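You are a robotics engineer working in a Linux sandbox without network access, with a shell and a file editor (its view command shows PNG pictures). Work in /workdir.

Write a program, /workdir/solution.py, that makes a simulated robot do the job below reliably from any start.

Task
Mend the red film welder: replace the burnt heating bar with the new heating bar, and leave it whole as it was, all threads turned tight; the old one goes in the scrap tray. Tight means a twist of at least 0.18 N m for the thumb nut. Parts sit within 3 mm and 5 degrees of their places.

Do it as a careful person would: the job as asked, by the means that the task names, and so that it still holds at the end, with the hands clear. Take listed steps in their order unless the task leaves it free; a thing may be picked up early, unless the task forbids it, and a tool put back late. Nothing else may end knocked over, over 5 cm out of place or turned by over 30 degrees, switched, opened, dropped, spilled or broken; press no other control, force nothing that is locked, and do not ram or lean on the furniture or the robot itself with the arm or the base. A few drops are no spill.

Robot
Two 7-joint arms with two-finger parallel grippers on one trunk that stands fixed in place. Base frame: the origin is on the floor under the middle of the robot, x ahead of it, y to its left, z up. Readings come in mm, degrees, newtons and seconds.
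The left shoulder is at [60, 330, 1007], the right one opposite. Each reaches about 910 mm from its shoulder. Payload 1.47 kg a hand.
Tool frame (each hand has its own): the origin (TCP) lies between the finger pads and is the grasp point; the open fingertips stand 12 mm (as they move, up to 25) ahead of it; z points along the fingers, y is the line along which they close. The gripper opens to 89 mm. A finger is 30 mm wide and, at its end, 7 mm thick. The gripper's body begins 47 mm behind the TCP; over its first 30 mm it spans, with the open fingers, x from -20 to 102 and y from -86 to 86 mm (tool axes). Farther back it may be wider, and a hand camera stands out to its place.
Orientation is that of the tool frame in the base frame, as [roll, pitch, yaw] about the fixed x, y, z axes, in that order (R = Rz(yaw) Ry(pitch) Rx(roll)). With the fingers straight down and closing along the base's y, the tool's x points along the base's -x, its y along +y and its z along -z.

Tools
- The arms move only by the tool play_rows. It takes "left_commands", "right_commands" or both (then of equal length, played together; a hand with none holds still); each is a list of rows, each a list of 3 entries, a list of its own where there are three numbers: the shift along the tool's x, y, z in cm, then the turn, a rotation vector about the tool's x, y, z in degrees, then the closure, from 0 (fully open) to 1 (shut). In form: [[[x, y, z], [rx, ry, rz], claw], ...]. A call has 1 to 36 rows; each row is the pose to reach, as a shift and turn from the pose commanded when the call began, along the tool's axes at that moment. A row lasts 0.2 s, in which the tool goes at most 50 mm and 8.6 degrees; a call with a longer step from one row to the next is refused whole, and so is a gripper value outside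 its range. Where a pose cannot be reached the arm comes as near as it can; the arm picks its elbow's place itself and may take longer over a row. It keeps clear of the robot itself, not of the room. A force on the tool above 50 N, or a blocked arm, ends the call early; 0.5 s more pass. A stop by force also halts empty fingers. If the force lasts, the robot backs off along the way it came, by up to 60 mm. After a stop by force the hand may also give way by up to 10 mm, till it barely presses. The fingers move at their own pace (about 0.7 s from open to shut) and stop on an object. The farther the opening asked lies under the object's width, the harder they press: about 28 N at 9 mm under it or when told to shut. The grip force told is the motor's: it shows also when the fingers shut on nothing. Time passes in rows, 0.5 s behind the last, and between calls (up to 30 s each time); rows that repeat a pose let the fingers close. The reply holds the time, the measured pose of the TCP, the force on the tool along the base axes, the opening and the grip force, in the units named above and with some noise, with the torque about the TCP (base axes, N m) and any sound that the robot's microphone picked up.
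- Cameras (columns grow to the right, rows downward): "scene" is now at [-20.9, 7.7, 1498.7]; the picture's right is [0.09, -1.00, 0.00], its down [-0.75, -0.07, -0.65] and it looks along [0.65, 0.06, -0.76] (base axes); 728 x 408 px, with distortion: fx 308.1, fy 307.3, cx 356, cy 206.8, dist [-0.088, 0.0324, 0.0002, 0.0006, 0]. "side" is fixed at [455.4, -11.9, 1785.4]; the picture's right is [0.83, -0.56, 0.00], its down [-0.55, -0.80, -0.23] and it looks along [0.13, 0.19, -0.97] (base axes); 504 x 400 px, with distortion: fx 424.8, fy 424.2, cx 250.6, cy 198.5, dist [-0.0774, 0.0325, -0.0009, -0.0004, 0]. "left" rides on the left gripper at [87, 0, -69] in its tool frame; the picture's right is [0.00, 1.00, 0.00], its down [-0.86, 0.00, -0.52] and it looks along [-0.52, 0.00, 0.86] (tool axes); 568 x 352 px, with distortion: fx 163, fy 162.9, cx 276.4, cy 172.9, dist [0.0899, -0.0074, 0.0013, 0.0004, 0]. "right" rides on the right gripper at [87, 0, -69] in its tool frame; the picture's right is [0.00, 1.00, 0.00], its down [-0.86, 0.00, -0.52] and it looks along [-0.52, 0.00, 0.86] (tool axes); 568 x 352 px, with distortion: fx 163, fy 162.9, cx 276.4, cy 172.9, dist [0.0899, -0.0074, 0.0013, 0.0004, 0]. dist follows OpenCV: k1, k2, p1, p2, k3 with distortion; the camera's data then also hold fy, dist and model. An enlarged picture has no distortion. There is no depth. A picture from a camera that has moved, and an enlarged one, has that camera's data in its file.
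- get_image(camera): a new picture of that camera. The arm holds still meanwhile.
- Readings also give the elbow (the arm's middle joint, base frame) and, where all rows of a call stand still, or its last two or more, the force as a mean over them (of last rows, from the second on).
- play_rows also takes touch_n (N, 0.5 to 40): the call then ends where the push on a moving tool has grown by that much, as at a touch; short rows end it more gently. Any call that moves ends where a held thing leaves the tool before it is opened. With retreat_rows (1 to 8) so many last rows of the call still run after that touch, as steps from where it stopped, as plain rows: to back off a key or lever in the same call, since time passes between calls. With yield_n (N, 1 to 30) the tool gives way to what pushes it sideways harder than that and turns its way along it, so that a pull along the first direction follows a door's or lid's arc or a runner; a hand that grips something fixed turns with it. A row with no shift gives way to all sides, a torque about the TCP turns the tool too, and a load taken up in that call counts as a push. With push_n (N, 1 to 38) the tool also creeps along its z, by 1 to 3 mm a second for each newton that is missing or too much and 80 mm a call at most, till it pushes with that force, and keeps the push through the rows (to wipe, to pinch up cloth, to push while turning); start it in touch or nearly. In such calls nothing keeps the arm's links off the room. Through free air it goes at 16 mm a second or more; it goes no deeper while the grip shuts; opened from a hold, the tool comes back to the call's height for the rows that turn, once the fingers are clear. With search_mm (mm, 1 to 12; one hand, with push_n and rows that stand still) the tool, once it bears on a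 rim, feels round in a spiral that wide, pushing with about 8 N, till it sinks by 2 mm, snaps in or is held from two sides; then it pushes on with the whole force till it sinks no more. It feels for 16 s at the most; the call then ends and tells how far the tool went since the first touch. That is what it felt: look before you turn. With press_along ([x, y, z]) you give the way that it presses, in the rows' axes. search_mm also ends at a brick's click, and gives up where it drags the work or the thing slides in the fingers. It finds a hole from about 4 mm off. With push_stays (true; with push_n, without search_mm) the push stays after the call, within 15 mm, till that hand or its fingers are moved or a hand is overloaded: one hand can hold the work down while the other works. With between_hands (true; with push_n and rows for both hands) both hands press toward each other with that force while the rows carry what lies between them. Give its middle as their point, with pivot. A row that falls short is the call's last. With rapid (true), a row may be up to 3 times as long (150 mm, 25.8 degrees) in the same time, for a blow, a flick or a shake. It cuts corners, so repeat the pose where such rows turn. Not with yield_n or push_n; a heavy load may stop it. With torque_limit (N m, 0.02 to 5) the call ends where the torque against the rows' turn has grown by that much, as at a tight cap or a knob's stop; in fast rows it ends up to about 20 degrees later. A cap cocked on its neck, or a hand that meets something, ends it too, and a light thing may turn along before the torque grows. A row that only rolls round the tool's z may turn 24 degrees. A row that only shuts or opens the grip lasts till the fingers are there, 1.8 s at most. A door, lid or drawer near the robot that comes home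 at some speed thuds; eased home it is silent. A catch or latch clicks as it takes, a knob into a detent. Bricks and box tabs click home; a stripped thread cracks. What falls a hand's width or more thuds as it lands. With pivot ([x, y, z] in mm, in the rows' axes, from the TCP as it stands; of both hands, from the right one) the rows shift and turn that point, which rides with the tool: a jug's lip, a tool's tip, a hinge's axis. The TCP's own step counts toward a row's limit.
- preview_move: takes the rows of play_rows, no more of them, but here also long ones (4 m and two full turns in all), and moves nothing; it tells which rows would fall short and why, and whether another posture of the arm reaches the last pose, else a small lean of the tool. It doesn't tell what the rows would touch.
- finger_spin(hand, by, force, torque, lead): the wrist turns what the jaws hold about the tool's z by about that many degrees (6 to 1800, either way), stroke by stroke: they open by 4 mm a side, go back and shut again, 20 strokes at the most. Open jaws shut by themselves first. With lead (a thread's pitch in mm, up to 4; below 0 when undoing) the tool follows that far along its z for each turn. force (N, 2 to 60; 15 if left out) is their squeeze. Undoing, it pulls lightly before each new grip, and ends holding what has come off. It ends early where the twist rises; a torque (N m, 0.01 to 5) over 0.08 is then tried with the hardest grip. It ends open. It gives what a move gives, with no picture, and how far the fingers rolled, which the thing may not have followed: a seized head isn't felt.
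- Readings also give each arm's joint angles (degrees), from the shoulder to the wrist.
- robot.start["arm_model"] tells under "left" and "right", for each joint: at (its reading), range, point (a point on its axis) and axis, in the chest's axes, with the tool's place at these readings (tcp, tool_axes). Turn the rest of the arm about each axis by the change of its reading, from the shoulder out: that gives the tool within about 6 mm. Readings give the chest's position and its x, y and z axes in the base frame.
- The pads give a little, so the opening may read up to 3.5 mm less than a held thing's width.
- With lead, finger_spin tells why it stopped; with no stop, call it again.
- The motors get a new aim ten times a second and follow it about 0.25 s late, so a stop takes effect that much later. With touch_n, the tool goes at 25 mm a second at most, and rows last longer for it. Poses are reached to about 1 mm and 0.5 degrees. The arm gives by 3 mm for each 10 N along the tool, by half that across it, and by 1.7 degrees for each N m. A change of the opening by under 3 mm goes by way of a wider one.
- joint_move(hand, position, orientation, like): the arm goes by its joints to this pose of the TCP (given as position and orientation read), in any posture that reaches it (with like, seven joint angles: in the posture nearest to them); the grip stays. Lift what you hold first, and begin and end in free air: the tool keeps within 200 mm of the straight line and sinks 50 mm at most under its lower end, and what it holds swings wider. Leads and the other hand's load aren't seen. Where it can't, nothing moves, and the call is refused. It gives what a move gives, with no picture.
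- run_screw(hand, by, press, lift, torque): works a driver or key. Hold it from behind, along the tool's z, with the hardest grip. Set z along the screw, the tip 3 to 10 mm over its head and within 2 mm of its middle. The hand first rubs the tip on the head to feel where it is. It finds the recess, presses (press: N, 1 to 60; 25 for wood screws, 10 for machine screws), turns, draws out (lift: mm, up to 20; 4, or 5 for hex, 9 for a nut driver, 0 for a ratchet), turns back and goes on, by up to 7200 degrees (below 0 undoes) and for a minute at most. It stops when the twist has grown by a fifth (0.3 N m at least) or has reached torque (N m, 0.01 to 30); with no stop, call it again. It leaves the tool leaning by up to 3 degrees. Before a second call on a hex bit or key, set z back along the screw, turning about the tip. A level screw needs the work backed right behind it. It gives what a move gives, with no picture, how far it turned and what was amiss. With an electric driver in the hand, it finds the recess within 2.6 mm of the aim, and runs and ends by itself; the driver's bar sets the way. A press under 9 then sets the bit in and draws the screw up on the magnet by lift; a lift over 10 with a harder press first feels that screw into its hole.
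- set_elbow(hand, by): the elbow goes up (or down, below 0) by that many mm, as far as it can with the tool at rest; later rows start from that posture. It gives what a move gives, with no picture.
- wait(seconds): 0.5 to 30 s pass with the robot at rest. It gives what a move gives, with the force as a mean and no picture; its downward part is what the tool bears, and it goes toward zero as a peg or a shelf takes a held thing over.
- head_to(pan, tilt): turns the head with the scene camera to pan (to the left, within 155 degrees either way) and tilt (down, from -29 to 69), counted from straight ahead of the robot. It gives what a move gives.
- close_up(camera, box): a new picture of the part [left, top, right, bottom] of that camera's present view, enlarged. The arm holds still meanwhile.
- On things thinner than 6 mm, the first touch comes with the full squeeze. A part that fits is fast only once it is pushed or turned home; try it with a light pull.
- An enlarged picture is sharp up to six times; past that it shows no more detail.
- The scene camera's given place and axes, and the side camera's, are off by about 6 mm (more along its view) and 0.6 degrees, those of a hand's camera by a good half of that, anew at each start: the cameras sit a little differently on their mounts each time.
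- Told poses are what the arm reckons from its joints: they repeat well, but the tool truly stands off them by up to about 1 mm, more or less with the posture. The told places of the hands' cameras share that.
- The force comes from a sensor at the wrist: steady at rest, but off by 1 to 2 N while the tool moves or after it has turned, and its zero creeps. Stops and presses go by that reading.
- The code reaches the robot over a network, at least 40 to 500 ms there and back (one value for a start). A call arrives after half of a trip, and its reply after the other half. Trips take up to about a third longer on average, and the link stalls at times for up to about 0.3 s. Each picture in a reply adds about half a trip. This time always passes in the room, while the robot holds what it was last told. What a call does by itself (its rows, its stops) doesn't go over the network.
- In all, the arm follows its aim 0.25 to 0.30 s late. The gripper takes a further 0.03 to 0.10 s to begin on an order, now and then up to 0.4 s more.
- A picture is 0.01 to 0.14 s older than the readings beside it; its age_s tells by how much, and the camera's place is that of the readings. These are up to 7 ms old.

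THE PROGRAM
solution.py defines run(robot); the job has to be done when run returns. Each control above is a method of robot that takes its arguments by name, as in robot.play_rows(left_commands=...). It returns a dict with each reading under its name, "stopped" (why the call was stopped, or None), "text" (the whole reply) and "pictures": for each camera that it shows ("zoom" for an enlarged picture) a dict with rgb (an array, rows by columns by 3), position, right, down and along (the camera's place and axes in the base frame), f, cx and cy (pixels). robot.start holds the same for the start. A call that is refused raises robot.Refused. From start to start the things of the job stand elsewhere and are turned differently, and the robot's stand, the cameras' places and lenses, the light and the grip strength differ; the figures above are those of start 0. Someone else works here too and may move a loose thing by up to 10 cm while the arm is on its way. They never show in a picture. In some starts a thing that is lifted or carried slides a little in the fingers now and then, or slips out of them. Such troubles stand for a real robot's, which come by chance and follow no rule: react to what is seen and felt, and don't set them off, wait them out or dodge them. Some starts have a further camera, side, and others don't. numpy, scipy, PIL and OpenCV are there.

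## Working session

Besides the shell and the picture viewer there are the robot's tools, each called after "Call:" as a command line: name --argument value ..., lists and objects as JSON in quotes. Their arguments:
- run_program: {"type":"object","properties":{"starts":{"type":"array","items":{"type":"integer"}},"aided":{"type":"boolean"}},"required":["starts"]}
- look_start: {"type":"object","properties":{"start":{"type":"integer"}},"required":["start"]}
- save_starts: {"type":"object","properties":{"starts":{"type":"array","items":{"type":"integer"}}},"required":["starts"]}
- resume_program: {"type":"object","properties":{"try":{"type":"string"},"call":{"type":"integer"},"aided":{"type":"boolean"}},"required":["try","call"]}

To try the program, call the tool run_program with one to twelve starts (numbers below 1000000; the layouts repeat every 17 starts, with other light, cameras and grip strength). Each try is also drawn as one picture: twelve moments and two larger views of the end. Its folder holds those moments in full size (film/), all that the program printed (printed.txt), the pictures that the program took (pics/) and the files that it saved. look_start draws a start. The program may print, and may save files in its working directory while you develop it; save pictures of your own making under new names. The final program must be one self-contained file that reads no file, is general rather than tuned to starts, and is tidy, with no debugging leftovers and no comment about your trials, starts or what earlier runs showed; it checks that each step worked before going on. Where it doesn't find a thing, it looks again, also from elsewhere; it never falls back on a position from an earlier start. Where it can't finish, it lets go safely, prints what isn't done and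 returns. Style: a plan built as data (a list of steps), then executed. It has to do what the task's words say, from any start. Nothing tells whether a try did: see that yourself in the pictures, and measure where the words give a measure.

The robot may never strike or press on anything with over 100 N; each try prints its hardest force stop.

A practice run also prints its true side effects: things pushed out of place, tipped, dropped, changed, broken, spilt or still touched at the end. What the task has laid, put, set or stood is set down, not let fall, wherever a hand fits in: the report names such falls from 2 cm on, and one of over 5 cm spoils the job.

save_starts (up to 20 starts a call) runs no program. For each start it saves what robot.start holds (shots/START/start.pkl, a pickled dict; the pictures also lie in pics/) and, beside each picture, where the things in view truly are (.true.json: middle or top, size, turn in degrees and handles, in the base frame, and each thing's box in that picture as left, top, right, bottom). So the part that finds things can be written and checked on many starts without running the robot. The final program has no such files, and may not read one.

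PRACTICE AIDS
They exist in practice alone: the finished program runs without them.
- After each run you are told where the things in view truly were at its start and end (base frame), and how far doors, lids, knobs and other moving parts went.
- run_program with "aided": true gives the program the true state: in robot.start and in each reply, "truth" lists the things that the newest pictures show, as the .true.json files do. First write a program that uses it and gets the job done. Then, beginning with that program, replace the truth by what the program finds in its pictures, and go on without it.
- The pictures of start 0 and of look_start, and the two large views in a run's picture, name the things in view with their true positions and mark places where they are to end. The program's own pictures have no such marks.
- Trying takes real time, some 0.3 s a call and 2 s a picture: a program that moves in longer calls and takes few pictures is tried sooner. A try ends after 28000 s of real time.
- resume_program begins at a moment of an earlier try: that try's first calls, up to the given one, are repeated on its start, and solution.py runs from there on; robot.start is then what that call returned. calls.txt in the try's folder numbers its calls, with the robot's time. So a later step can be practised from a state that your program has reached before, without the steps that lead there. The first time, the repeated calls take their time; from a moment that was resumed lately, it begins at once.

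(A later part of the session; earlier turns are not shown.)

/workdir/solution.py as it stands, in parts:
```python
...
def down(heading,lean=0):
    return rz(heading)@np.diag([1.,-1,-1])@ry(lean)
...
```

```bash
cd /workdir; cat > dev/p0_head.py <<'E'
"""Mend the film welder: take off nuts and cover, swap the heating bar, put everything back.

Units are mm, degrees and newtons, in the robot's base frame. A tool pose is the array
[x, y, z, heading, lean, roll]: at lean = roll = 0 the fingers point straight down and the hand's
camera stands out toward the heading. Lean turns the tool about the line along which it closes.
"""
import itertools
import math
from dataclasses import dataclass, field

import cv2
import numpy as np
from scipy import ndimage, optimize
from scipy.spatial.transform import Rotation

UP = np.array([0.0, 0.0, 1.0])


class Trouble(Exception):
    """A step did not work out."""


# ---------------------------------------------------------------- geometry

def unit(angle):
    return np.array([math.cos(math.radians(angle)), math.sin(math.radians(angle)), 0.0])


def bearing(vector):
    return math.degrees(math.atan2(vector[1], vector[0]))


def wrap(angle, period=360.0):
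    return (angle + period / 2) % period - period / 2


def flat_distance(a, b):
    return math.hypot(a[0] - b[0], a[1] - b[1])


def yaw_matrix(angle):
    return np.column_stack([unit(angle), unit(angle + 90), UP])


def axes_of(poses):
    """The tool's axes (as columns) at one pose or at many."""
    angles = np.asarray(poses)[..., 3:6]
    return Rotation.from_euler('ZYX', angles * [1, -1, 1] + [0, 0, 180], degrees=True).as_matrix()


def pose_from(position, axes, near_heading):
    heading, lean, roll = Rotation.from_matrix(axes).as_euler('ZYX', degrees=True)
    return np.array([*position, near_heading + wrap(heading - near_heading), -lean, wrap(roll - 180)])


def pose_with(point_in_tool, place, heading, lean=0.0, roll=0.0):
    """The pose of this orientation that brings a point of the tool to a place."""
    pose = np.array([0.0, 0.0, 0.0, heading, lean, roll])
    pose[:3] = place - axes_of(pose) @ point_in_tool
    return pose


def raised(pose, by):
    return pose + np.array([0, 0, by, 0, 0, 0])


def at_height(pose, z):
    return raised(pose, z - pose[2])


def between(start, end, step, turn):
    """Poses on the line from start (left out) to end, at most step mm and turn degrees apart."""
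    change = end - start
    count = max(1, math.ceil(max(np.linalg.norm(change[:3]) / step, np.linalg.norm(change[3:]) / turn) - 1e-6))
    return [start + change * k / count for k in range(1, count + 1)]


@dataclass
class Box:
    centre: np.ndarray
    axes: np.ndarray
    half: np.ndarray

    def distance(self, points):
        outside = np.abs((points - self.centre) @ self.axes) - self.half
        return np.linalg.norm(np.maximum(outside, 0), axis=-1) + np.minimum(outside.max(axis=-1), 0)
E
cat > dev/p1_hand.py <<'E'


# ---------------------------------------------------------------- the arms

FULL_GAP = 89.0
TIP = 25.0
FINGER_HALF_WIDTH = 15.0
CAMERA_IN_TOOL = np.array([87.0, 0.0, -69.0])
ROWS_PER_CALL = 36
WRIST_TURN = 140.0


def closure(gap):
    return float(np.clip(1 - gap / FULL_GAP, 0, 1))


class Hand:
    """One arm: its readings, its reach, its bulk and its moves."""

    def __init__(self, robot, name):
        self.robot, self.name = robot, name
        self.side = 1 if name == 'left' else -1
        self._measure_links(robot.start)
        turned = self.side * robot.start[name + '_joint angles'][6]
        self.pose = np.array([0, 0, 0, turned + self.azimuth(robot.start[name + '_position']), 0, 0])
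        self.read(robot.start)
        self.aim = self.pose.copy()
        self.opening = 0.0 if self.grip > 5 else self.gap
        self.load = np.zeros((0, 4))
        self.camera_fix = np.zeros(6)

    def _measure_links(self, start):
        model = start['arm_model'][self.name]
        points, tool_z = np.array(model['point']), np.array(model['tool_axes'][2])
        self.shoulder = np.array(start['chest position']) + points[1] @ np.array(start['chest axes'])
        self.upper_arm = np.linalg.norm(points[3] - points[1])
        self.forearm = np.linalg.norm(points[5] - points[3])
        wrist = points[5] - np.array(model['tcp'])
        self.wrist_back = -wrist @ tool_z
        self.wrist_aside = np.linalg.norm(wrist + self.wrist_back * tool_z)

    def azimuth(self, place):
        return bearing(np.asarray(place)[:3] - self.shoulder)

    def read(self, reply):
        name = self.name
        axes = Rotation.from_euler('xyz', reply[name + '_orientation'], degrees=True).as_matrix()
        self.pose = pose_from(reply[name + '_position'], axes, self.pose[3])
        self.force = np.array(reply.get(name + '_mean force', reply[name + '_contact_force']), float)
        self.torque = np.array(reply[name + '_ft_torque'])
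        self.gap, self.grip = reply[name + '_finger_gap'], reply[name + '_grip_force']
        self.joints = np.array(reply[name + '_joint angles'])
        self.reply = reply

    def to_tool(self, points):
        return (points - self.pose[:3]) @ axes_of(self.pose)

    def to_base(self, points):
        return self.pose[:3] + points @ axes_of(self.pose).T

    # What the arm can reach and what room it takes.

    def wrists(self, poses):
        along = axes_of(poses)[:, :, 2]
        flange = poses[:, :3] - self.wrist_back * along
        inward = self.shoulder - flange
        inward -= along * np.sum(inward * along, axis=1, keepdims=True)
        return flange + self.wrist_aside * inward / np.linalg.norm(inward, axis=1, keepdims=True)

    def spare_reach(self, poses):
        """How many mm are left to the stretched arm; below 0 where a pose is out of range."""
        poses = np.atleast_2d(poses)
        spare = self.upper_arm + self.forearm - np.linalg.norm(self.wrists(poses) - self.shoulder, axis=1)
        out = poses[:, :2] - self.shoulder[:2]
        turned = poses[:, 3] - np.degrees(np.arctan2(out[:, 1], out[:, 0]))
        cramped = (np.abs(turned) > WRIST_TURN) | (np.linalg.norm(out, axis=1) < 240) | (poses[:, 0] < 200)
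        return np.where(cramped, -100.0, spare)

    @staticmethod
    def finger_balls(gap):
        y = gap / 2
        return np.array([(x, s * (y + out), z, radius) for s in (-1, 1) for x, out, z, radius in (
            (-10, 4, TIP - 5, 5), (0, 4, TIP - 5, 5), (10, 4, TIP - 5, 5), (-8, 8, 4, 9), (8, 8, 4, 9),
            (0, 14, -18, 17), (0, 28, -45, 18))])

    BODY_BALLS = np.array([(0, -32, -72, 30), (0, 32, -72, 30), (0, 0, -72, 28), (0, -22, -110, 42),
                           (0, 22, -110, 42), (0, 0, -160, 48), (0, 0, -205, 52), (0, 0, -250, 56),
                           (87, 0, -72, 24), (65, 0, -112, 18)], float)

    def balls(self, poses, gap, load):
        """Centres (pose, ball, xyz) and radii of balls that stand for hand, load, wrist and forearm."""
        local = np.vstack([self.finger_balls(gap), self.BODY_BALLS, load])
        centres = poses[:, None, :3] + np.einsum('nij,mj->nmi', axes_of(poses), local[:, :3])
        wrists = self.wrists(poses)
        inward = self.shoulder - wrists
        span = np.linalg.norm(inward, axis=1, keepdims=True)
        cosine = np.clip((self.forearm ** 2 + span ** 2 - self.upper_arm ** 2) / (2 * self.forearm * span), -1, 1)
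        to_elbow = cosine * inward / span + 0.7 * np.sqrt(1 - cosine ** 2) * UP
        arm = wrists[:, None] + np.array([0, 80, 160])[:, None] * to_elbow[:, None]
        return np.concatenate([centres, arm], axis=1), np.append(local[:, 3], [55, 58, 68])

    def clearance(self, poses, boxes, gap=None, load=None):
        poses = np.atleast_2d(poses)
        centres, radii = self.balls(poses, self.gap if gap is None else gap, self.load if load is None else load)
        room = np.full(len(poses), 1000.0)
        for box in boxes:
            room = np.minimum(room, (box.distance(centres) - radii).min(axis=1))
        return room

    # Moves.

    def rows(self, poses, gaps):
        start = axes_of(self.aim)
        turns = Rotation.from_matrix(start.T @ axes_of(poses)).as_rotvec(degrees=True)
        shifts = (np.array(poses)[:, :3] - self.aim[:3]) @ start / 10
        return [[shift.tolist(), turn.tolist(), closure(gap)] for shift, turn, gap in zip(shifts, turns, gaps)]

    def took(self, reply, poses, gaps):
        """Take in the reply to some rows, and keep track of the pose that is now commanded."""
        path = np.array([self.aim] + list(poses))
        turned = self.side * reply[self.name + '_joint angles'][6] + self.azimuth(reply[self.name + '_position'])
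        self.pose[3] = np.clip(turned, path[:, 3].min(), path[:, 3].max()) if reply['stopped'] else path[-1, 3]
        self.read(reply)
        self.opening = gaps[-1]
        error = np.abs(self.pose - path[-1])
        self.aim = self.pose.copy() if reply['stopped'] or error.max() > 4 else path[-1].copy()
        return reply['stopped']

    def play(self, poses, gaps=None, **options):
        """Run through the poses, one a row. Returns why the move was stopped, if it was."""
        gaps = [self.opening] * len(poses) if gaps is None else gaps
        for first in range(0, len(poses), ROWS_PER_CALL):
            part = poses[first:first + ROWS_PER_CALL], gaps[first:first + ROWS_PER_CALL]
            reply = self.robot.play_rows(**{self.name + '_commands': self.rows(*part)}, **options)
            if self.took(reply, *part):
                return reply['stopped']
        return None

    def move(self, *waypoints, gap=None, step=45.0, turn=8.3, rest=0, **options):
        poses, last = [], self.aim
        for waypoint in waypoints:
            poses += between(last, waypoint, step, turn)
            last = waypoint
        poses += [last] * rest
        return self.play(poses, [self.opening if gap is None else gap] * len(poses), **options)

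    def set_gap(self, gap, rest=1):
        return self.move(self.aim, gap=gap, rest=rest)

    def settle(self, target, within=0.2):
        """In free air: correct the aim until the measured pose is the target."""
        for _ in range(4):
            error = np.abs(self.pose - target)
            if error[:3].max() < within and error[3:].max() < within / 2:
                break
            self.aim = self.pose.copy()
            self.move(target, rest=1)
        self.aim = target.copy() if np.abs(self.pose - target).max() < 1 else self.pose.copy()

    def route(self, goal, boxes, height, gap):
        """Waypoints to the goal: up to the travel height, round what stands in the way, and down."""
        def lifted(pose):
            return at_height(pose, max(pose[2], height))

        def drawn_in(pose, by, extra):
            moved = raised(pose, extra)
            moved[:3] -= unit(self.azimuth(pose)) * min(by, flat_distance(pose, self.shoulder) - 300)
            return moved if by else raised(pose, extra)

        first, last = lifted(self.aim), lifted(goal)
        ends = np.array([first, last])
        wanted_room = min(20.0, self.clearance(ends, boxes, gap).min() - 1)
        wanted_reach = min(4.0, self.spare_reach(ends).min() - 1)
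        choices = []
        for out, back, extra in itertools.product((0, 60, 150, 280), (0, 60, 150, 280), (0, 50)):
            way = [first, drawn_in(first, out, extra), drawn_in(last, back, extra), last]
            choices.append((sum(np.linalg.norm(b[:3] - a[:3]) for a, b in zip(way, way[1:])), way))
        for _, way in sorted(choices, key=lambda choice: choice[0]):
            poses = np.array([p for a, b in zip(way, way[1:]) for p in between(a, b, 12, 6)])
            if self.spare_reach(poses).min() >= wanted_reach and self.clearance(poses, boxes, gap).min() >= wanted_room:
                way = [self.aim] + way + [goal]
                return [b for a, b in zip(way, way[1:]) if np.abs(b - a).max() > 0.01] or [goal]
        raise Trouble(f'the {self.name} hand has no free way')
E
cat > dev/e1.py <<'E'

import pickle
np.set_printoptions(precision=2,suppress=True,linewidth=220)
def show(h,tag=''):
    print(tag,h.name[0],h.reply['t'],h.pose,'e',(h.pose-h.aim).round(1),'F',h.force.round(1),'T',h.torque,'g',h.gap,h.grip,'q',h.joints.round().astype(int),(h.reply['stopped'] or '')[:80])
def welder_boxes(c,yaw):
    A=yaw_matrix(yaw);o=np.array([c[0],c[1],740.])
    arm=A@Rotation.from_euler('y',-112,degrees=True).as_matrix()
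    return [Box(o+A@[0,0,22],A,np.array([150,38,22.])),Box(o+A@[30,0,59],A,np.array([112,15,15.])),Box(o+A@[-132,0,68],A,np.array([16,20,24.])),
            Box(o+A@[-132,0,85]+arm@[145,0,5],arm,np.array([150,16,32.]))]
def zoom(robot,cam,pic,X,size):
    d=X-pic['position'];z=d@pic['along'];x=d@pic['right']/z;y=d@pic['down']/z
    k=1+pic['dist'][0]*(x*x+y*y)+pic['dist'][1]*(x*x+y*y)**2
    u=pic['cx']+pic['f']*x*k;v=pic['cy']+pic['f']*y*k
    H,W=pic['rgb'].shape[:2]
    if z<20 or not(10<u<W-10 and 10<v<H-10): return None
    w=max(W/6,size*pic['f']/z)/2;h=w*H/W
    u=np.clip(u,w,W-w);v=np.clip(v,h,H-h)
    return robot.close_up(camera=cam,box=[int(u-w),int(v-h),int(u+w),int(v+h)])['pictures']['zoom']
def run(robot):
    L,R=Hand(robot,'left'),Hand(robot,'right')
    log=[]
    goals=[np.array([300,480,1060,-90,0,0.]),np.array([300,-480,1060,90,0,0.])]
    n=max(len(between(h.aim,g,45,8.3)) for h,g in zip((L,R),goals))
    P=[[h.aim+(g-h.aim)*k/n for k in range(1,n+1)] for h,g in zip((L,R),goals)]
    r=robot.play_rows(left_commands=L.rows(P[0],[89]*n),right_commands=R.rows(P[1],[89]*n))
    L.took(r,P[0],[89]*n);R.took(r,P[1],[89]*n);show(L);show(R)
    r=robot.get_image(camera='scene');pic=r['pictures']['scene'];log.append(('scene',pic,r['truth']))
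    T={t['name']:t for t in r['truth'] if 'centre' in t}
    w=T['red film welder'];c=np.array(w['centre']);yaw=w['yaw']
    z=zoom(robot,'scene',pic,np.array(T.get('welder repair board',w)['centre']),1150);log.append(('scenezoom',z,r['truth']))
    print([(t['name'],t['centre'],t.get('size'),t.get('yaw'),t.get('tilt')) for t in r['truth'] if 'leaf' in t['name']])
    boxes=welder_boxes(c,yaw)
    nuts=[c*[1,1,0]+unit(yaw)*u+UP*814 for u in (-65,125)]
    mid=(nuts[0]+nuts[1])/2
    h=min((L,R),key=lambda h:flat_distance(mid,h.shoulder))
    az=h.azimuth(mid);spot=mid+unit(yaw)*20;spot-=unit(az)*max(0,flat_distance(spot,h.shoulder)-660)
    for rel,zz,lean in [(-100,890,0),(-50,870,0),(0,960,0),(0,880,20),(50,870,0),(100,890,0)]:
        g=np.array([spot[0],spot[1],zz,az+rel,lean,0])
        if h.spare_reach(g)[0]<5 or h.clearance(g,boxes)[0]<15: print('skip',rel,h.spare_reach(g),h.clearance(g,boxes));continue
        h.move(*h.route(g,boxes,870,89),rest=1,rapid=True,step=70,turn=16);show(h)
        r=robot.get_image(camera=h.name);pic=r['pictures'][h.name];log.append(('hand',pic,r['truth'],h.name,h.pose.copy()))
        for i,X in enumerate(nuts):
            z=zoom(robot,h.name,pic,X,60)
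            if z: log.append(('nut%d'%i,z,r['truth'],h.name,h.pose.copy()))
    pickle.dump(log,open('log.pkl','wb'))
    for lean in (0,20):
        for D in range(700,830,4):
            g=np.array([*(h.shoulder+unit(az)*D)[:2],827,az,lean,0])
            if h.spare_reach(g)[0]>16: continue
            t=robot.preview_move(**{h.name+'_commands':h.rows([g],[89])})['text']
            if 'every' not in t: print(lean,D,h.spare_reach(g),t[:150]);break
E
cat dev/p0_head.py dev/p1_hand.py dev/e1.py > solution.py; python3 -c "
import solution as s,pickle,numpy as np
class R: start=pickle.load(open('shots/0/start.pkl','rb'))
for n in ('left','right'):
    h=s.Hand(R,n);print(h.pose,h.shoulder,h.upper_arm,h.forearm,h.wrist_back,h.wrist_aside)
print(s.axes_of(np.array([0,0,0,0,20,0.])),s.axes_of(np.array([0,0,0,0,0,10.])))
"
```

```text
[ 492.2  314.8 1043.  -180.     0.1   -0.1] [  60.33  329.88 1007.  ] 297.64811439013016 351.1203497378072 246.73562 76.02355726661173
[ 433.7 -161.7 1031.1  179.9   -0.     0. ] [  60.07 -330.12 1007.  ] 297.7137551407392 351.1546383005641 246.83006999999998 75.98304010972971
[[ 0.94 -0.    0.34]
 [ 0.   -1.   -0.  ]
 [ 0.34  0.   -0.94]] [[ 1.    0.    0.  ]
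 [ 0.   -0.98  0.17]
 [ 0.   -0.17 -0.98]]
```

Call:
run_program --starts '[0,2,4,9,10,11]' --aided true

```text
start 0: the program ran to its end; ended at 30 s after 38 calls; force stops 0; side effects: none; picture: runs/008_start0/film.png
truly, at the start (base frame, mm): red film welder middle [615.0, 63.0, 785.0], turned -90.0 degrees; new heating bar middle [691.0, -177.0, 754.0], turned -90.0 degrees; bar cover middle [615.0, 33.0, 796.0], turned -90.0 degrees; thumb nut middle [615.0, 128.0, 807.0], turned -90.0 degrees; thumb nut middle [616.0, -62.0, 807.0], turned -90.0 degrees; burnt heating bar middle [615.0, 33.0, 788.0], turned -90.0 degrees; scrap tray top [556.0, 368.0, 744.0], turned -90.0 degrees; film welder arm middle [615.0, 250.0, 962.0], turned to 112.0 degrees (shut 0.0, open 112.0); scrap tray middle [556.0, 368.0, 752.0], turned -90.0 degrees; welder repair board middle [661.0, 108.0, 740.0], turned -90.0 degrees
truly, at the end (base frame, mm): red film welder middle [615.0, 63.0, 785.0], turned -90.0 degrees; new heating bar middle [691.0, -177.0, 754.0], turned -90.0 degrees; bar cover middle [615.0, 33.0, 796.0], turned -90.0 degrees; thumb nut middle [615.0, 128.0, 807.0], turned -90.0 degrees; thumb nut middle [616.0, -62.0, 807.0], turned -90.0 degrees; burnt heating bar middle [615.0, 33.0, 788.0], turned -90.0 degrees; scrap tray top [556.0, 368.0, 744.0], turned -90.0 degrees; welder repair board middle [661.0, 108.0, 740.0], turned -90.0 degrees; film welder arm middle [615.0, 250.0, 962.0], turned to 112.0 degrees (shut 0.0, open 112.0); scrap tray middle [556.0, 368.0, 752.0], turned -90.0 degrees; film welder leaflet middle [990.0, 191.0, 863.0], turned -84.0 degrees
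truly, parts that move: film welder arm turns from 0 (shut) to 112 (open) degrees: 112 at the start, 112 to 112 on the way, 112 at the end
 l 3.0 [ 300.3  479.3 1060.1  -90.    -0.     0. ] e [ 0.3 -0.7  0.1  0.  -0.   0. ] F [-1.9 -1.  -0.2] T [ 0.16 -0.32  0.02] g 88.8 0.0 q [ 22 -51 -34 134 -26  92 -92] 
 r 3.0 [ 299.9 -480.6 1059.5   90.     0.2   -0.3] e [-0.1 -0.6 -0.5  0.   0.2 -0.3] F [-2.4 -0.5 -1.4] T [ 0.11 -0.36 -0.04] g 88.8 0.1 q [ 30 -56 -37 133 -30  95 -87] 
[]
 l 7.1 [ 614.2   13.   890.3 -128.4    0.1    0.2] e [-0.8  0.   0.3 -0.2  0.1  0.2] F [-1.5 -0.6 -0.1] T [ 0.1  -0.23  0.01] g 88.8 0.1 q [  46   39  -23   77   16   66 -107] 
 l 10.6 [615.2  12.6 870.1 -78.1  -0.    0. ] e [ 0.2 -0.4  0.1  0.1 -0.   0. ] F [-2.  -0.8 -0.4] T [ 0.15 -0.31  0.02] g 88.8 0.1 q [ 51  43 -32  78  23  66 -61] 
 l 14.1 [614.8  13.2 960.7 -28.    0.3   0.1] e [-0.2  0.2  0.7  0.2  0.3  0.1] F [-2.8 -1.2 -0.3] T [ 0.21 -0.44  0.02] g 88.8 0.0 q [ 56  41 -42  68  27  79 -12] 
 l 17.2 [615.   12.9 879.8 -28.   19.9   0. ] e [ 0.  -0.1 -0.2  0.2 -0.1  0. ] F [-3.3 -1.3  0.2] T [ 0.21 -0.48  0.16] g 88.8 0.0 q [ 66  32 -40 104  34  35 -20] 
 l 20.8 [615.3  13.6 870.1  22.    0.2   0.1] e [0.3 0.6 0.1 0.2 0.2 0.1] F [-2.5 -0.9 -0.7] T [ 0.17 -0.4   0.02] g 88.8 0.2 q [ 61  48 -48  77  36  70  33] 
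 l 24.2 [615.3  13.2 890.   71.8   0.3  -0.1] e [ 0.3  0.2  0.  -0.   0.3 -0.1] F [-1.9 -0.9 -0.4] T [ 0.15 -0.31  0.02] g 88.8 0.0 q [ 65  51 -56  75  42  75  80] 
0 728 [-6.61] left hand would fall short: row 1 (row 1: the arm is stretched; short by 8.0 mm and 6.0 degrees; no clear posture reaches the last pose from here; it 
20 808 [-3.92] left hand would fall short: row 1 (row 1: the arm is stretched; short by 6.0 mm and 2.0 degrees; no clear posture reaches the last pose from here; it

start 2: the program ran to its end; ended at 34 s after 37 calls; force stops 0; side effects: none; picture: runs/008_start2/film.png
truly, at the start (base frame, mm): red film welder middle [741.0, 171.0, 785.0], turned -76.0 degrees; new heating bar middle [705.0, -103.0, 754.0], turned -92.0 degrees; bar cover middle [748.0, 142.0, 796.0], turned -76.0 degrees; thumb nut middle [726.0, 235.0, 807.0], turned -76.0 degrees; thumb nut middle [770.0, 50.0, 807.0], turned -76.0 degrees; burnt heating bar middle [748.0, 142.0, 788.0], turned -76.0 degrees; scrap tray top [586.0, 445.0, 744.0], turned -92.0 degrees
truly, at the end (base frame, mm): red film welder middle [741.0, 171.0, 785.0], turned -76.0 degrees; new heating bar middle [705.0, -103.0, 754.0], turned -92.0 degrees; bar cover middle [748.0, 142.0, 796.0], turned -76.0 degrees; thumb nut middle [726.0, 235.0, 807.0], turned -76.0 degrees; thumb nut middle [770.0, 50.0, 807.0], turned -76.0 degrees; burnt heating bar middle [748.0, 142.0, 788.0], turned -76.0 degrees; scrap tray top [586.0, 445.0, 744.0], turned -92.0 degrees; welder repair board middle [684.0, 182.0, 740.0], turned -92.0 degrees; film welder arm middle [697.0, 354.0, 962.0], turned to 112.0 degrees (shut 0.0, open 112.0); film welder leaflet middle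 [1003.0, 142.0, 863.0], turned -84.0 degrees; scrap tray middle [586.0, 445.0, 752.0], turned -92.0 degrees
truly, parts that move: film welder arm turns from 0 (shut) to 112 (open) degrees: 112 at the start, 112 to 112 on the way, 112 at the end
 l 7.4 [ 299.7  480.2 1059.8  -89.8   -0.     0. ] e [-0.3  0.2 -0.2  0.2 -0.   0. ] F [ 0.3 -0.6 -0.1] T [ 0.08  0.05 -0.01] g 88.8 0.0 q [ 25 -53 -36 133 -28  93 -90] 
 r 7.4 [ 300.4 -480.1 1059.4   90.3    0.3   -0.1] e [ 0.4 -0.1 -0.6  0.3  0.3 -0.1] F [ 1.2  0.  -1.6] T [-0.02  0.18  0.02] g 88.8 0.0 q [   6  -44  -26  134  -17   87 -102] 
[]
 l 11.2 [ 690.5  139.4  888.5 -115.4   -0.1   -0.3] e [-1.3  0.1 -1.5 -0.1 -0.1 -0.3] F [ 0.1  0.2 -1. ] T [-0.04  0.02  0.01] g 88.8 0.0 q [  36   47  -32   68   24   72 -110] 
 l 14.8 [691.  139.6 869.5 -65.3  -0.   -0.1] e [-0.8  0.3 -0.5  0.  -0.  -0.1] F [ 0.  -0.5 -0.1] T [0.06 0.02 0.  ] g 88.8 0.0 q [ 41  50 -40  69  31  71 -64] 
 l 17.9 [691.5 139.4 959.8 -15.1  -0.   -0.2] e [-0.3  0.1 -0.2  0.2 -0.  -0.2] F [-0.1 -0.8 -0.3] T [ 0.11 -0.01  0.  ] g 88.8 0.0 q [ 41  50 -49  58  35  86 -13] 
 l 21.0 [691.5 139.7 879.8 -15.5  19.8  -0.2] e [-0.3  0.4 -0.2 -0.2 -0.2 -0.2] F [ 0.4 -0.7  0.3] T [0.06 0.08 0.02] g 88.8 0.0 q [ 59  42 -52  96  47  42 -27] 
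 l 24.5 [691.2 139.1 869.1  34.8   0.3   0. ] e [-0.6 -0.2 -0.9  0.1  0.3  0. ] F [ 0.2 -0.4 -0.1] T [0.05 0.04 0.  ] g 88.8 0.1 q [ 48  56 -55  69  44  76  31] 
 l 28.0 [691.  139.6 890.2  84.8   0.1   0. ] e [-0.8  0.3  0.2  0.1  0.1  0. ] F [ 0.1 -0.4 -0.5] T [0.04 0.03 0.  ] g 88.8 0.2 q [ 50  58 -62  66  49  81  80] 
0 728 [-6.46] left hand would fall short: row 1 (row 1: the arm is stretched; short by 7.0 mm and 6.0 degrees; no clear posture reaches the last pose from here; it 
20 808 [-3.74] left hand would fall short: row 1 (row 1: the arm is stretched; short by 6.0 mm and 3.0 degrees; no clear posture reaches the last pose from here; it

start 4: the program ran to its end; ended at 30 s after 39 calls; force stops 0; side effects: none; picture: runs/008_start4/film.png
truly, at the start (base frame, mm): red film welder middle [701.0, -124.0, 785.0], turned -76.0 degrees; new heating bar middle [812.0, -356.0, 754.0], turned -89.0 degrees; bar cover middle [709.0, -153.0, 796.0], turned -76.0 degrees; thumb nut middle [685.0, -61.0, 807.0], turned -76.0 degrees; thumb nut middle [732.0, -245.0, 807.0], turned -76.0 degrees; burnt heating bar middle [709.0, -153.0, 788.0], turned -76.0 degrees; scrap tray top [666.0, 186.0, 744.0], turned -89.0 degrees; film welder arm middle [655.0, 58.0, 962.0], turned to 112.0 degrees (shut 0.0, open 112.0); scrap tray middle [666.0, 186.0, 752.0], turned -89.0 degrees
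truly, at the end (base frame, mm): red film welder middle [701.0, -124.0, 785.0], turned -76.0 degrees; new heating bar middle [812.0, -356.0, 754.0], turned -89.0 degrees; bar cover middle [709.0, -153.0, 796.0], turned -76.0 degrees; thumb nut middle [685.0, -61.0, 807.0], turned -76.0 degrees; thumb nut middle [732.0, -245.0, 807.0], turned -76.0 degrees; burnt heating bar middle [709.0, -153.0, 788.0], turned -76.0 degrees; scrap tray top [666.0, 186.0, 744.0], turned -89.0 degrees; welder repair board middle [776.0, -72.0, 740.0], turned -89.0 degrees; film welder arm middle [655.0, 58.0, 962.0], turned to 112.0 degrees (shut 0.0, open 112.0); scrap tray middle [666.0, 186.0, 752.0], turned -89.0 degrees; film welder leaflet middle [1110.0, -22.0, 863.0], turned -84.0 degrees
truly, parts that move: film welder arm turns from 0 (shut) to 112 (open) degrees: 112 at the start, 112 to 112 on the way, 112 at the end
 l 3.8 [ 300.2  480.4 1059.7  -90.2   -0.1    0.1] e [ 0.2  0.4 -0.3 -0.2 -0.1  0.1] F [-0.1 -0.6  1.2] T [ 0.12  0.   -0.01] g 88.8 0.1 q [   5  -44  -25  134  -17   87 -103] 
 r 3.8 [ 300.  -479.4 1060.4   90.1   -0.1   -0.1] e [ 0.   0.6  0.4  0.1 -0.1 -0.1] F [-1.1  0.7  2.8] T [-0.04 -0.22 -0.02] g 88.8 0.1 q [ 30 -56 -37 133 -30  95 -86] 
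[]
 r 8.2 [ 702.1 -174.9  889.6  -84.8    0.1   -0.1] e [ 0.6  0.8 -0.4 -0.1  0.1 -0.1] F [-1.1  0.8  2.9] T [-0.05 -0.22 -0.02] g 88.8 0.1 q [ 32  46 -30  68  22  72  88] 
 r 11.7 [ 701.7 -176.   869.9  -34.9    0.1   -0.2] e [ 0.2 -0.3 -0.1 -0.2  0.1 -0.2] F [-1.5  1.1  3.8] T [-0.08 -0.31 -0.03] g 88.8 0.1 q [ 26  45 -20  70  15  68  41] 
 r 15.1 [ 701.7 -175.6  959.9   15.1    0.1   -0.1] e [ 0.2  0.1 -0.1 -0.2  0.1 -0.1] F [-1.7  0.7  4. ] T [-0.01 -0.33 -0.04] g 88.8 0.1 q [ 20  42 -11  59   8  80  -5] 
 r 18.1 [ 701.8 -176.1  880.5   15.2   20.     0.1] e [ 0.3 -0.4  0.5 -0.1 -0.   0.1] F [-1.6  1.5  3.7] T [-0.18 -0.12 -0.13] g 88.8 0.1 q [ 24  30 -13  99  12  32 -10] 
 r 21.5 [ 701.4 -175.6  869.9   65.4    0.2    0. ] e [-0.1  0.1 -0.1  0.1  0.2  0. ] F [-1.6  0.7  3.4] T [-0.04 -0.31 -0.03] g 88.8 0.0 q [ 15  43  -3  71   2  66 -53] 
 r 24.9 [ 702.  -176.2  890.   115.4   -0.    -0.1] e [ 0.5 -0.5  0.   0.1 -0.  -0.1] F [-1.   0.5  2.2] T [-0.03 -0.2  -0.02] g 88.8 0.0 q [  9  43   7  69  -5  69 -99] 
0 728 [-6.56] right hand would fall short: row 1 (row 1: the arm is stretched; short by 7.0 mm and 6.0 degrees; no clear posture reaches the last pose from here; it
20 812 [-7.85] right hand would fall short: row 1 (row 1: the arm is stretched; short by 13.0 mm and 7.0 degrees; no clear posture reaches the last pose from here; i

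start 9: the program ran to its end; ended at 25 s after 37 calls; force stops 0; side effects: none; picture: runs/008_start9/film.png
truly, at the start (base frame, mm): red film welder middle [467.0, -360.0, 785.0], turned -136.0 degrees; new heating bar middle [409.0, -613.0, 754.0], turned -133.0 degrees; bar cover middle [445.0, -381.0, 796.0], turned -136.0 degrees; thumb nut middle [514.0, -315.0, 807.0], turned -136.0 degrees; thumb nut middle [377.0, -446.0, 807.0], turned -136.0 degrees; burnt heating bar middle [445.0, -381.0, 788.0], turned -136.0 degrees; scrap tray top [706.0, -370.0, 744.0], turned 48.0 degrees; film welder arm middle [603.0, -230.0, 962.0], turned to 112.0 degrees (shut 0.0, open 112.0); welder repair board middle [579.0, -383.0, 740.0], turned -133.0 degrees
truly, at the end (base frame, mm): red film welder middle [467.0, -360.0, 785.0], turned -136.0 degrees; new heating bar middle [409.0, -613.0, 754.0], turned -133.0 degrees; bar cover middle [445.0, -381.0, 796.0], turned -136.0 degrees; thumb nut middle [514.0, -315.0, 807.0], turned -136.0 degrees; thumb nut middle [377.0, -446.0, 807.0], turned -136.0 degrees; burnt heating bar middle [445.0, -381.0, 788.0], turned -136.0 degrees; scrap tray top [706.0, -370.0, 744.0], turned 48.0 degrees; welder repair board middle [579.0, -383.0, 740.0], turned -133.0 degrees; film welder arm middle [603.0, -230.0, 962.0], turned to 112.0 degrees (shut 0.0, open 112.0); scrap tray middle [706.0, -370.0, 752.0], turned 48.0 degrees; film welder leaflet middle [821.0, -593.0, 863.0], turned -133.0 degrees
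truly, parts that move: film welder arm turns from 0 (shut) to 112 (open) degrees: 112 at the start, 112 to 112 on the way, 112 at the end
 l 7.5 [ 299.6  479.8 1060.2  -90.1    0.2    0.1] e [-0.4 -0.2  0.2 -0.1  0.2  0.1] F [ 2.4 -2.6  1.8] T [ 0.5   0.43 -0.03] g 88.7 0.1 q [   1  -43  -22  135  -15   86 -105] 
 r 7.5 [ 300.5 -479.8 1060.2   90.1   -0.3    0.1] e [ 0.5  0.2  0.2  0.1 -0.3  0.1] F [-1.1 -1.1  1.1] T [ 0.15 -0.15 -0.03] g 88.7 0.1 q [   4  -44  -24  134  -16   87 -103] 
[]
 r 11.4 [ 431.1 -394.9  889.6 -107.3   -0.    -0.2] e [ 0.1 -0.2 -0.4  0.2 -0.  -0.2] F [-1.1 -0.9  1.1] T [ 0.12 -0.15 -0.03] g 88.7 0.0 q [-28 -12  18 143   5  49  94] 
 r 13.8 [ 431.3 -395.   869.6  -57.4   -0.     0. ] e [ 0.3 -0.3 -0.4  0.1 -0.   0. ] F [-1.7 -1.3  1.4] T [ 0.14 -0.23 -0.04] g 88.7 0.0 q [-22 -10  12 144   3  45  45] 
 r 16.2 [ 431.3 -394.9  959.9   -7.3    0.2   -0.1] e [ 0.3 -0.2 -0.1  0.2  0.2 -0.1] F [-1.4 -1.7  1.3] T [ 0.22 -0.2  -0.04] g 88.7 0.0 q [-16 -18   6 136   2  61  -4] 
 r 18.1 [ 430.8 -394.9  880.3   -7.3   20.1    0. ] e [-0.2 -0.2  0.3  0.2  0.1  0. ] F [-1.4 -1.7  1.2] T [ 0.21 -0.12  0.06] g 88.7 0.0 q [-16 -22   7 162   9  20  -9] 
 r 20.4 [ 430.9 -394.7  869.8   42.7   -0.1    0. ] e [-0.1  0.  -0.2  0.2 -0.1  0. ] F [-1.2 -1.6  1.6] T [ 0.2  -0.16 -0.04] g 88.7 0.2 q [ -7  -9  -2 144  -1  45 -52] 
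 r 22.5 [ 431.5 -394.6  889.9   92.4   -0.2   -0.1] e [ 0.5  0.1 -0.1 -0.1 -0.2 -0.1] F [-1.2 -1.2  0.9] T [ 0.15 -0.16 -0.03] g 88.7 0.1 q [  -2  -12   -7  143   -2   49 -100] 
0 728 [-6.62] right hand would fall short: row 1 (row 1: the arm is stretched; short by 7.0 mm and 2.0 degrees; no clear posture reaches the last pose from here; it
20 808 [-3.9] right hand would fall short: row 1 (row 1: the arm is stretched; short by 5.0 mm and 1.0 degrees; no clear posture reaches the last pose from here; it

start 10: the program ran to its end; ended at 23 s after 38 calls; force stops 0; side effects: none; picture: runs/008_start10/film.png
truly, at the start (base frame, mm): red film welder middle [723.0, 130.0, 785.0], turned -72.0 degrees; new heating bar middle [691.0, -252.0, 754.0], turned -92.0 degrees; bar cover middle [732.0, 101.0, 796.0], turned -72.0 degrees; thumb nut middle [703.0, 191.0, 807.0], turned -72.0 degrees; thumb nut middle [761.0, 10.0, 807.0], turned -72.0 degrees; burnt heating bar middle [732.0, 101.0, 788.0], turned -72.0 degrees; scrap tray top [573.0, 297.0, 744.0], turned -92.0 degrees; film welder arm middle [666.0, 308.0, 962.0], turned to 112.0 degrees (shut 0.0, open 112.0); scrap tray middle [573.0, 297.0, 752.0], turned -92.0 degrees
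truly, at the end (base frame, mm): red film welder middle [723.0, 130.0, 785.0], turned -72.0 degrees; new heating bar middle [691.0, -252.0, 754.0], turned -92.0 degrees; bar cover middle [732.0, 101.0, 796.0], turned -72.0 degrees; thumb nut middle [703.0, 191.0, 807.0], turned -72.0 degrees; thumb nut middle [761.0, 10.0, 807.0], turned -72.0 degrees; burnt heating bar middle [732.0, 101.0, 788.0], turned -72.0 degrees; scrap tray top [573.0, 297.0, 744.0], turned -92.0 degrees; welder repair board middle [670.0, 33.0, 740.0], turned -92.0 degrees; film welder arm middle [666.0, 308.0, 962.0], turned to 112.0 degrees (shut 0.0, open 112.0); scrap tray middle [573.0, 297.0, 752.0], turned -92.0 degrees; film welder leaflet middle [1005.0, -28.0, 863.0], turned -95.0 degrees
truly, parts that move: film welder arm turns from 0 (shut) to 112 (open) degrees: 112 at the start, 112 to 112 on the way, 112 at the end
 l 2.9 [ 299.4  479.8 1059.8  -89.8    0.3    0. ] e [-0.6 -0.2 -0.2  0.2  0.3  0. ] F [ 0.4  0.3 -1.1] T [0.   0.06 0.02] g 88.9 0.0 q [ 21 -51 -34 134 -25  92 -92] 
 r 2.9 [ 299.7 -480.4 1060.3   90.     0.4    0. ] e [-0.3 -0.4  0.3  0.   0.4  0. ] F [0.2 0.3 0.1] T [-0.05 -0.04  0.06] g 88.9 0.0 q [ 16 -48 -32 134 -22  90 -96] 
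[]
 l 6.3 [ 678.8  102.3  889.6 -118.4    0.1    0. ] e [-0.8 -0.1 -0.4  0.4  0.1  0. ] F [ 0.3 -0.2 -0.1] T [0.05 0.05 0.02] g 88.9 0.1 q [  37   45  -28   68   21   71 -108] 
 l 9.0 [679.7 102.3 869.6 -68.6   0.1   0. ] e [ 0.1 -0.1 -0.4  0.2  0.1  0. ] F [ 0.1 -0.2 -0.3] T [0.1  0.02 0.02] g 88.9 0.1 q [ 41  48 -34  70  26  70 -61] 
 l 11.6 [679.7 102.6 960.1 -18.6  -0.   -0.2] e [ 0.1  0.2  0.1  0.2 -0.  -0.2] F [ 0.6 -0.3 -0.8] T [0.12 0.09 0.02] g 88.9 0.1 q [ 42  48 -43  58  31  84 -12] 
 l 13.9 [679.5 103.  880.3 -18.8  20.   -0.1] e [-0.1  0.6  0.3 -0.   0.  -0.1] F [ 0.3 -0.4 -0.5] T [0.13 0.03 0.03] g 88.9 0.1 q [ 58  38 -45  97  41  39 -24] 
 l 16.7 [678.9 102.7 869.9  31.5  -0.    0. ] e [-0.7  0.3 -0.1  0.3 -0.   0. ] F [ 0.5 -0.2 -0.8] T [0.1  0.08 0.01] g 88.9 0.1 q [ 49  54 -49  69  40  74  33] 
 l 19.5 [679.7 103.  890.1  81.2  -0.   -0.1] e [ 0.1  0.6  0.1 -0.  -0.  -0.1] F [ 0.5 -0.3 -0.4] T [0.12 0.08 0.02] g 88.9 0.0 q [ 51  56 -57  66  45  79  81] 
0 728 [-6.72] left hand would fall short: row 1 (row 1: the arm is stretched; short by 9.0 mm and 8.0 degrees; no clear posture reaches the last pose from here; it 
20 808 [-4.] left hand would fall short: row 1 (row 1: the arm is stretched; short by 5.0 mm and 2.0 degrees; no clear posture reaches the last pose from here; it

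start 11: the program ran to its end; ended at 26 s after 39 calls; force stops 0; side effects: none; picture: runs/008_start11/film.png
truly, at the start (base frame, mm): red film welder middle [735.0, 152.0, 785.0], turned -93.0 degrees; new heating bar middle [731.0, -149.0, 754.0], turned -89.0 degrees; bar cover middle [733.0, 122.0, 796.0], turned -93.0 degrees; thumb nut middle [738.0, 217.0, 807.0], turned -93.0 degrees; thumb nut middle [729.0, 27.0, 807.0], turned -93.0 degrees; burnt heating bar middle [733.0, 122.0, 788.0], turned -93.0 degrees; scrap tray top [620.0, 263.0, 744.0], turned 94.0 degrees
truly, at the end (base frame, mm): red film welder middle [735.0, 152.0, 785.0], turned -93.0 degrees; new heating bar middle [731.0, -149.0, 754.0], turned -89.0 degrees; bar cover middle [733.0, 122.0, 796.0], turned -93.0 degrees; thumb nut middle [738.0, 217.0, 807.0], turned -93.0 degrees; thumb nut middle [729.0, 27.0, 807.0], turned -93.0 degrees; burnt heating bar middle [733.0, 122.0, 788.0], turned -93.0 degrees; scrap tray top [620.0, 263.0, 744.0], turned 94.0 degrees; welder repair board middle [694.0, 136.0, 740.0], turned -89.0 degrees; scrap tray middle [620.0, 263.0, 752.0], turned 94.0 degrees; film welder arm middle [745.0, 339.0, 962.0], turned to 112.0 degrees (shut 0.0, open 112.0); film welder leaflet middle [1017.0, 72.0, 863.0], turned -86.0 degrees
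truly, parts that move: film welder arm turns from 0 (shut) to 112 (open) degrees: 112 at the start, 112 to 112 on the way, 112 at the end
 l 3.1 [ 299.7  480.2 1059.7  -89.8    0.1   -0.1] e [-0.3  0.2 -0.3  0.2  0.1 -0.1] F [3.4 2.5 1.9] T [-0.43  0.45  0.  ] g 88.8 0.0 q [ 18 -49 -32 134 -24  91 -94] 
 r 3.1 [ 299.6 -480.1 1060.1   89.8    0.4    0. ] e [-0.4 -0.1  0.1 -0.2  0.4  0. ] F [-0.5 -0.1  0.1] T [ 0.02 -0.06  0.03] g 88.8 0.1 q [   5  -44  -25  134  -17   87 -103] 
[]
 l 6.7 [ 685.   117.5  890.6 -116.9    0.1    0.1] e [0.4 0.7 0.6 0.3 0.1 0.1] F [2.5 1.8 1.4] T [-0.31  0.34  0.  ] g 88.8 0.0 q [  34   45  -24   68   18   70 -107] 
 l 9.7 [685.2 117.  870.1 -67.1   0.1   0. ] e [0.6 0.2 0.1 0.1 0.1 0. ] F [3.7 2.9 1.9] T [-0.5   0.51 -0.01] g 88.8 0.0 q [ 39  48 -33  69  26  70 -61] 
 l 12.8 [684.9 117.2 960.4 -17.2   0.2  -0.1] e [ 0.3  0.4  0.4 -0.   0.2 -0.1] F [4.5 3.8 2.2] T [-0.64  0.6  -0.02] g 88.8 0.1 q [ 41  48 -42  58  30  84 -12] 
 l 15.3 [684.6 116.7 880.1 -17.3  19.9   0. ] e [-0.  -0.1  0.1 -0.1 -0.1  0. ] F [4.6 3.  1.8] T [-0.45  0.68 -0.21] g 88.8 0.1 q [ 55  38 -43  97  38  38 -22] 
 l 18.5 [684.8 116.8 869.8  32.7  -0.2   0. ] e [ 0.2 -0.  -0.2 -0.1 -0.2  0. ] F [4.6 3.1 2.3] T [-0.54  0.61 -0.01] g 88.8 0.0 q [ 46  53 -48  68  38  74  34] 
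 l 21.4 [684.3 117.5 889.5  83.   -0.    0. ] e [-0.3  0.7 -0.5  0.2 -0.   0. ] F [3.5 2.8 1.9] T [-0.46  0.48 -0.01] g 88.8 0.0 q [ 50  55 -56  66  44  79  82] 
0 728 [-6.64] left hand would fall short: row 1 (row 1: the arm is stretched; short by 9.0 mm and 8.0 degrees; no clear posture reaches the last pose from here; it 
20 812 [-7.91] left hand would fall short: row 1 (row 1: the arm is stretched; short by 13.0 mm and 7.0 degrees; no clear posture reaches the last pose from here; it
```

```bash
cd /workdir; ls -l --time-style=full-iso runs/*/log.pkl runs/*/calls.txt | tail -12 | awk '{print $7,$9}'
```

```text
00:00:00.000000000 runs/008_start0/calls.txt
05:06:04.527542315 runs/008_start0/log.pkl
00:00:00.000000000 runs/008_start10/calls.txt
05:05:36.615542315 runs/008_start10/log.pkl
00:00:00.000000000 runs/008_start11/calls.txt
05:05:59.827542315 runs/008_start11/log.pkl
00:00:00.000000000 runs/008_start2/calls.txt
05:05:43.368495902 runs/008_start2/log.pkl
00:00:00.000000000 runs/008_start4/calls.txt
05:05:41.799542315 runs/008_start4/log.pkl
00:00:00.000000000 runs/008_start9/calls.txt
05:05:37.727542315 runs/008_start9/log.pkl
```

```bash
cd /workdir; cat > dev/util.py <<'E'
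import pickle,numpy as np,cv2,glob,sys
from PIL import Image,ImageDraw
np.set_printoptions(precision=2,suppress=True,linewidth=220)
def sheet(ims,cols,out='v/a.png',w=None,labels=None):
    ims=[Image.fromarray(np.clip(i,0,255).astype(np.uint8)).convert('RGB') for i in ims]
    if w: ims=[i.resize((w,int(i.height*w/i.width)),Image.LANCZOS) for i in ims]
    W=max(i.width for i in ims);H=max(i.height for i in ims)
    S=Image.new('RGB',(W*cols,H*((len(ims)+cols-1)//cols)))
    for k,i in enumerate(ims):
        if labels: ImageDraw.Draw(i).text((2,2),str(labels[k]),fill=(0,255,0))
        S.paste(i,(k%cols*W,k//cols*H))
    S.save(out)
E
python3 -c "
from dev.util import *
logs=[pickle.load(open(f,'rb')) for f in sorted(glob.glob('runs/008*/log.pkl'))]
sheet([l[1][1]['rgb'] for l in logs],2,w=640)
sheet([e[1]['rgb'] for l in logs for e in [x for x in l if x[0].startswith('nut')][:12:2]],6,'v/b.png',w=240)
"
```

```text
(no output)
```

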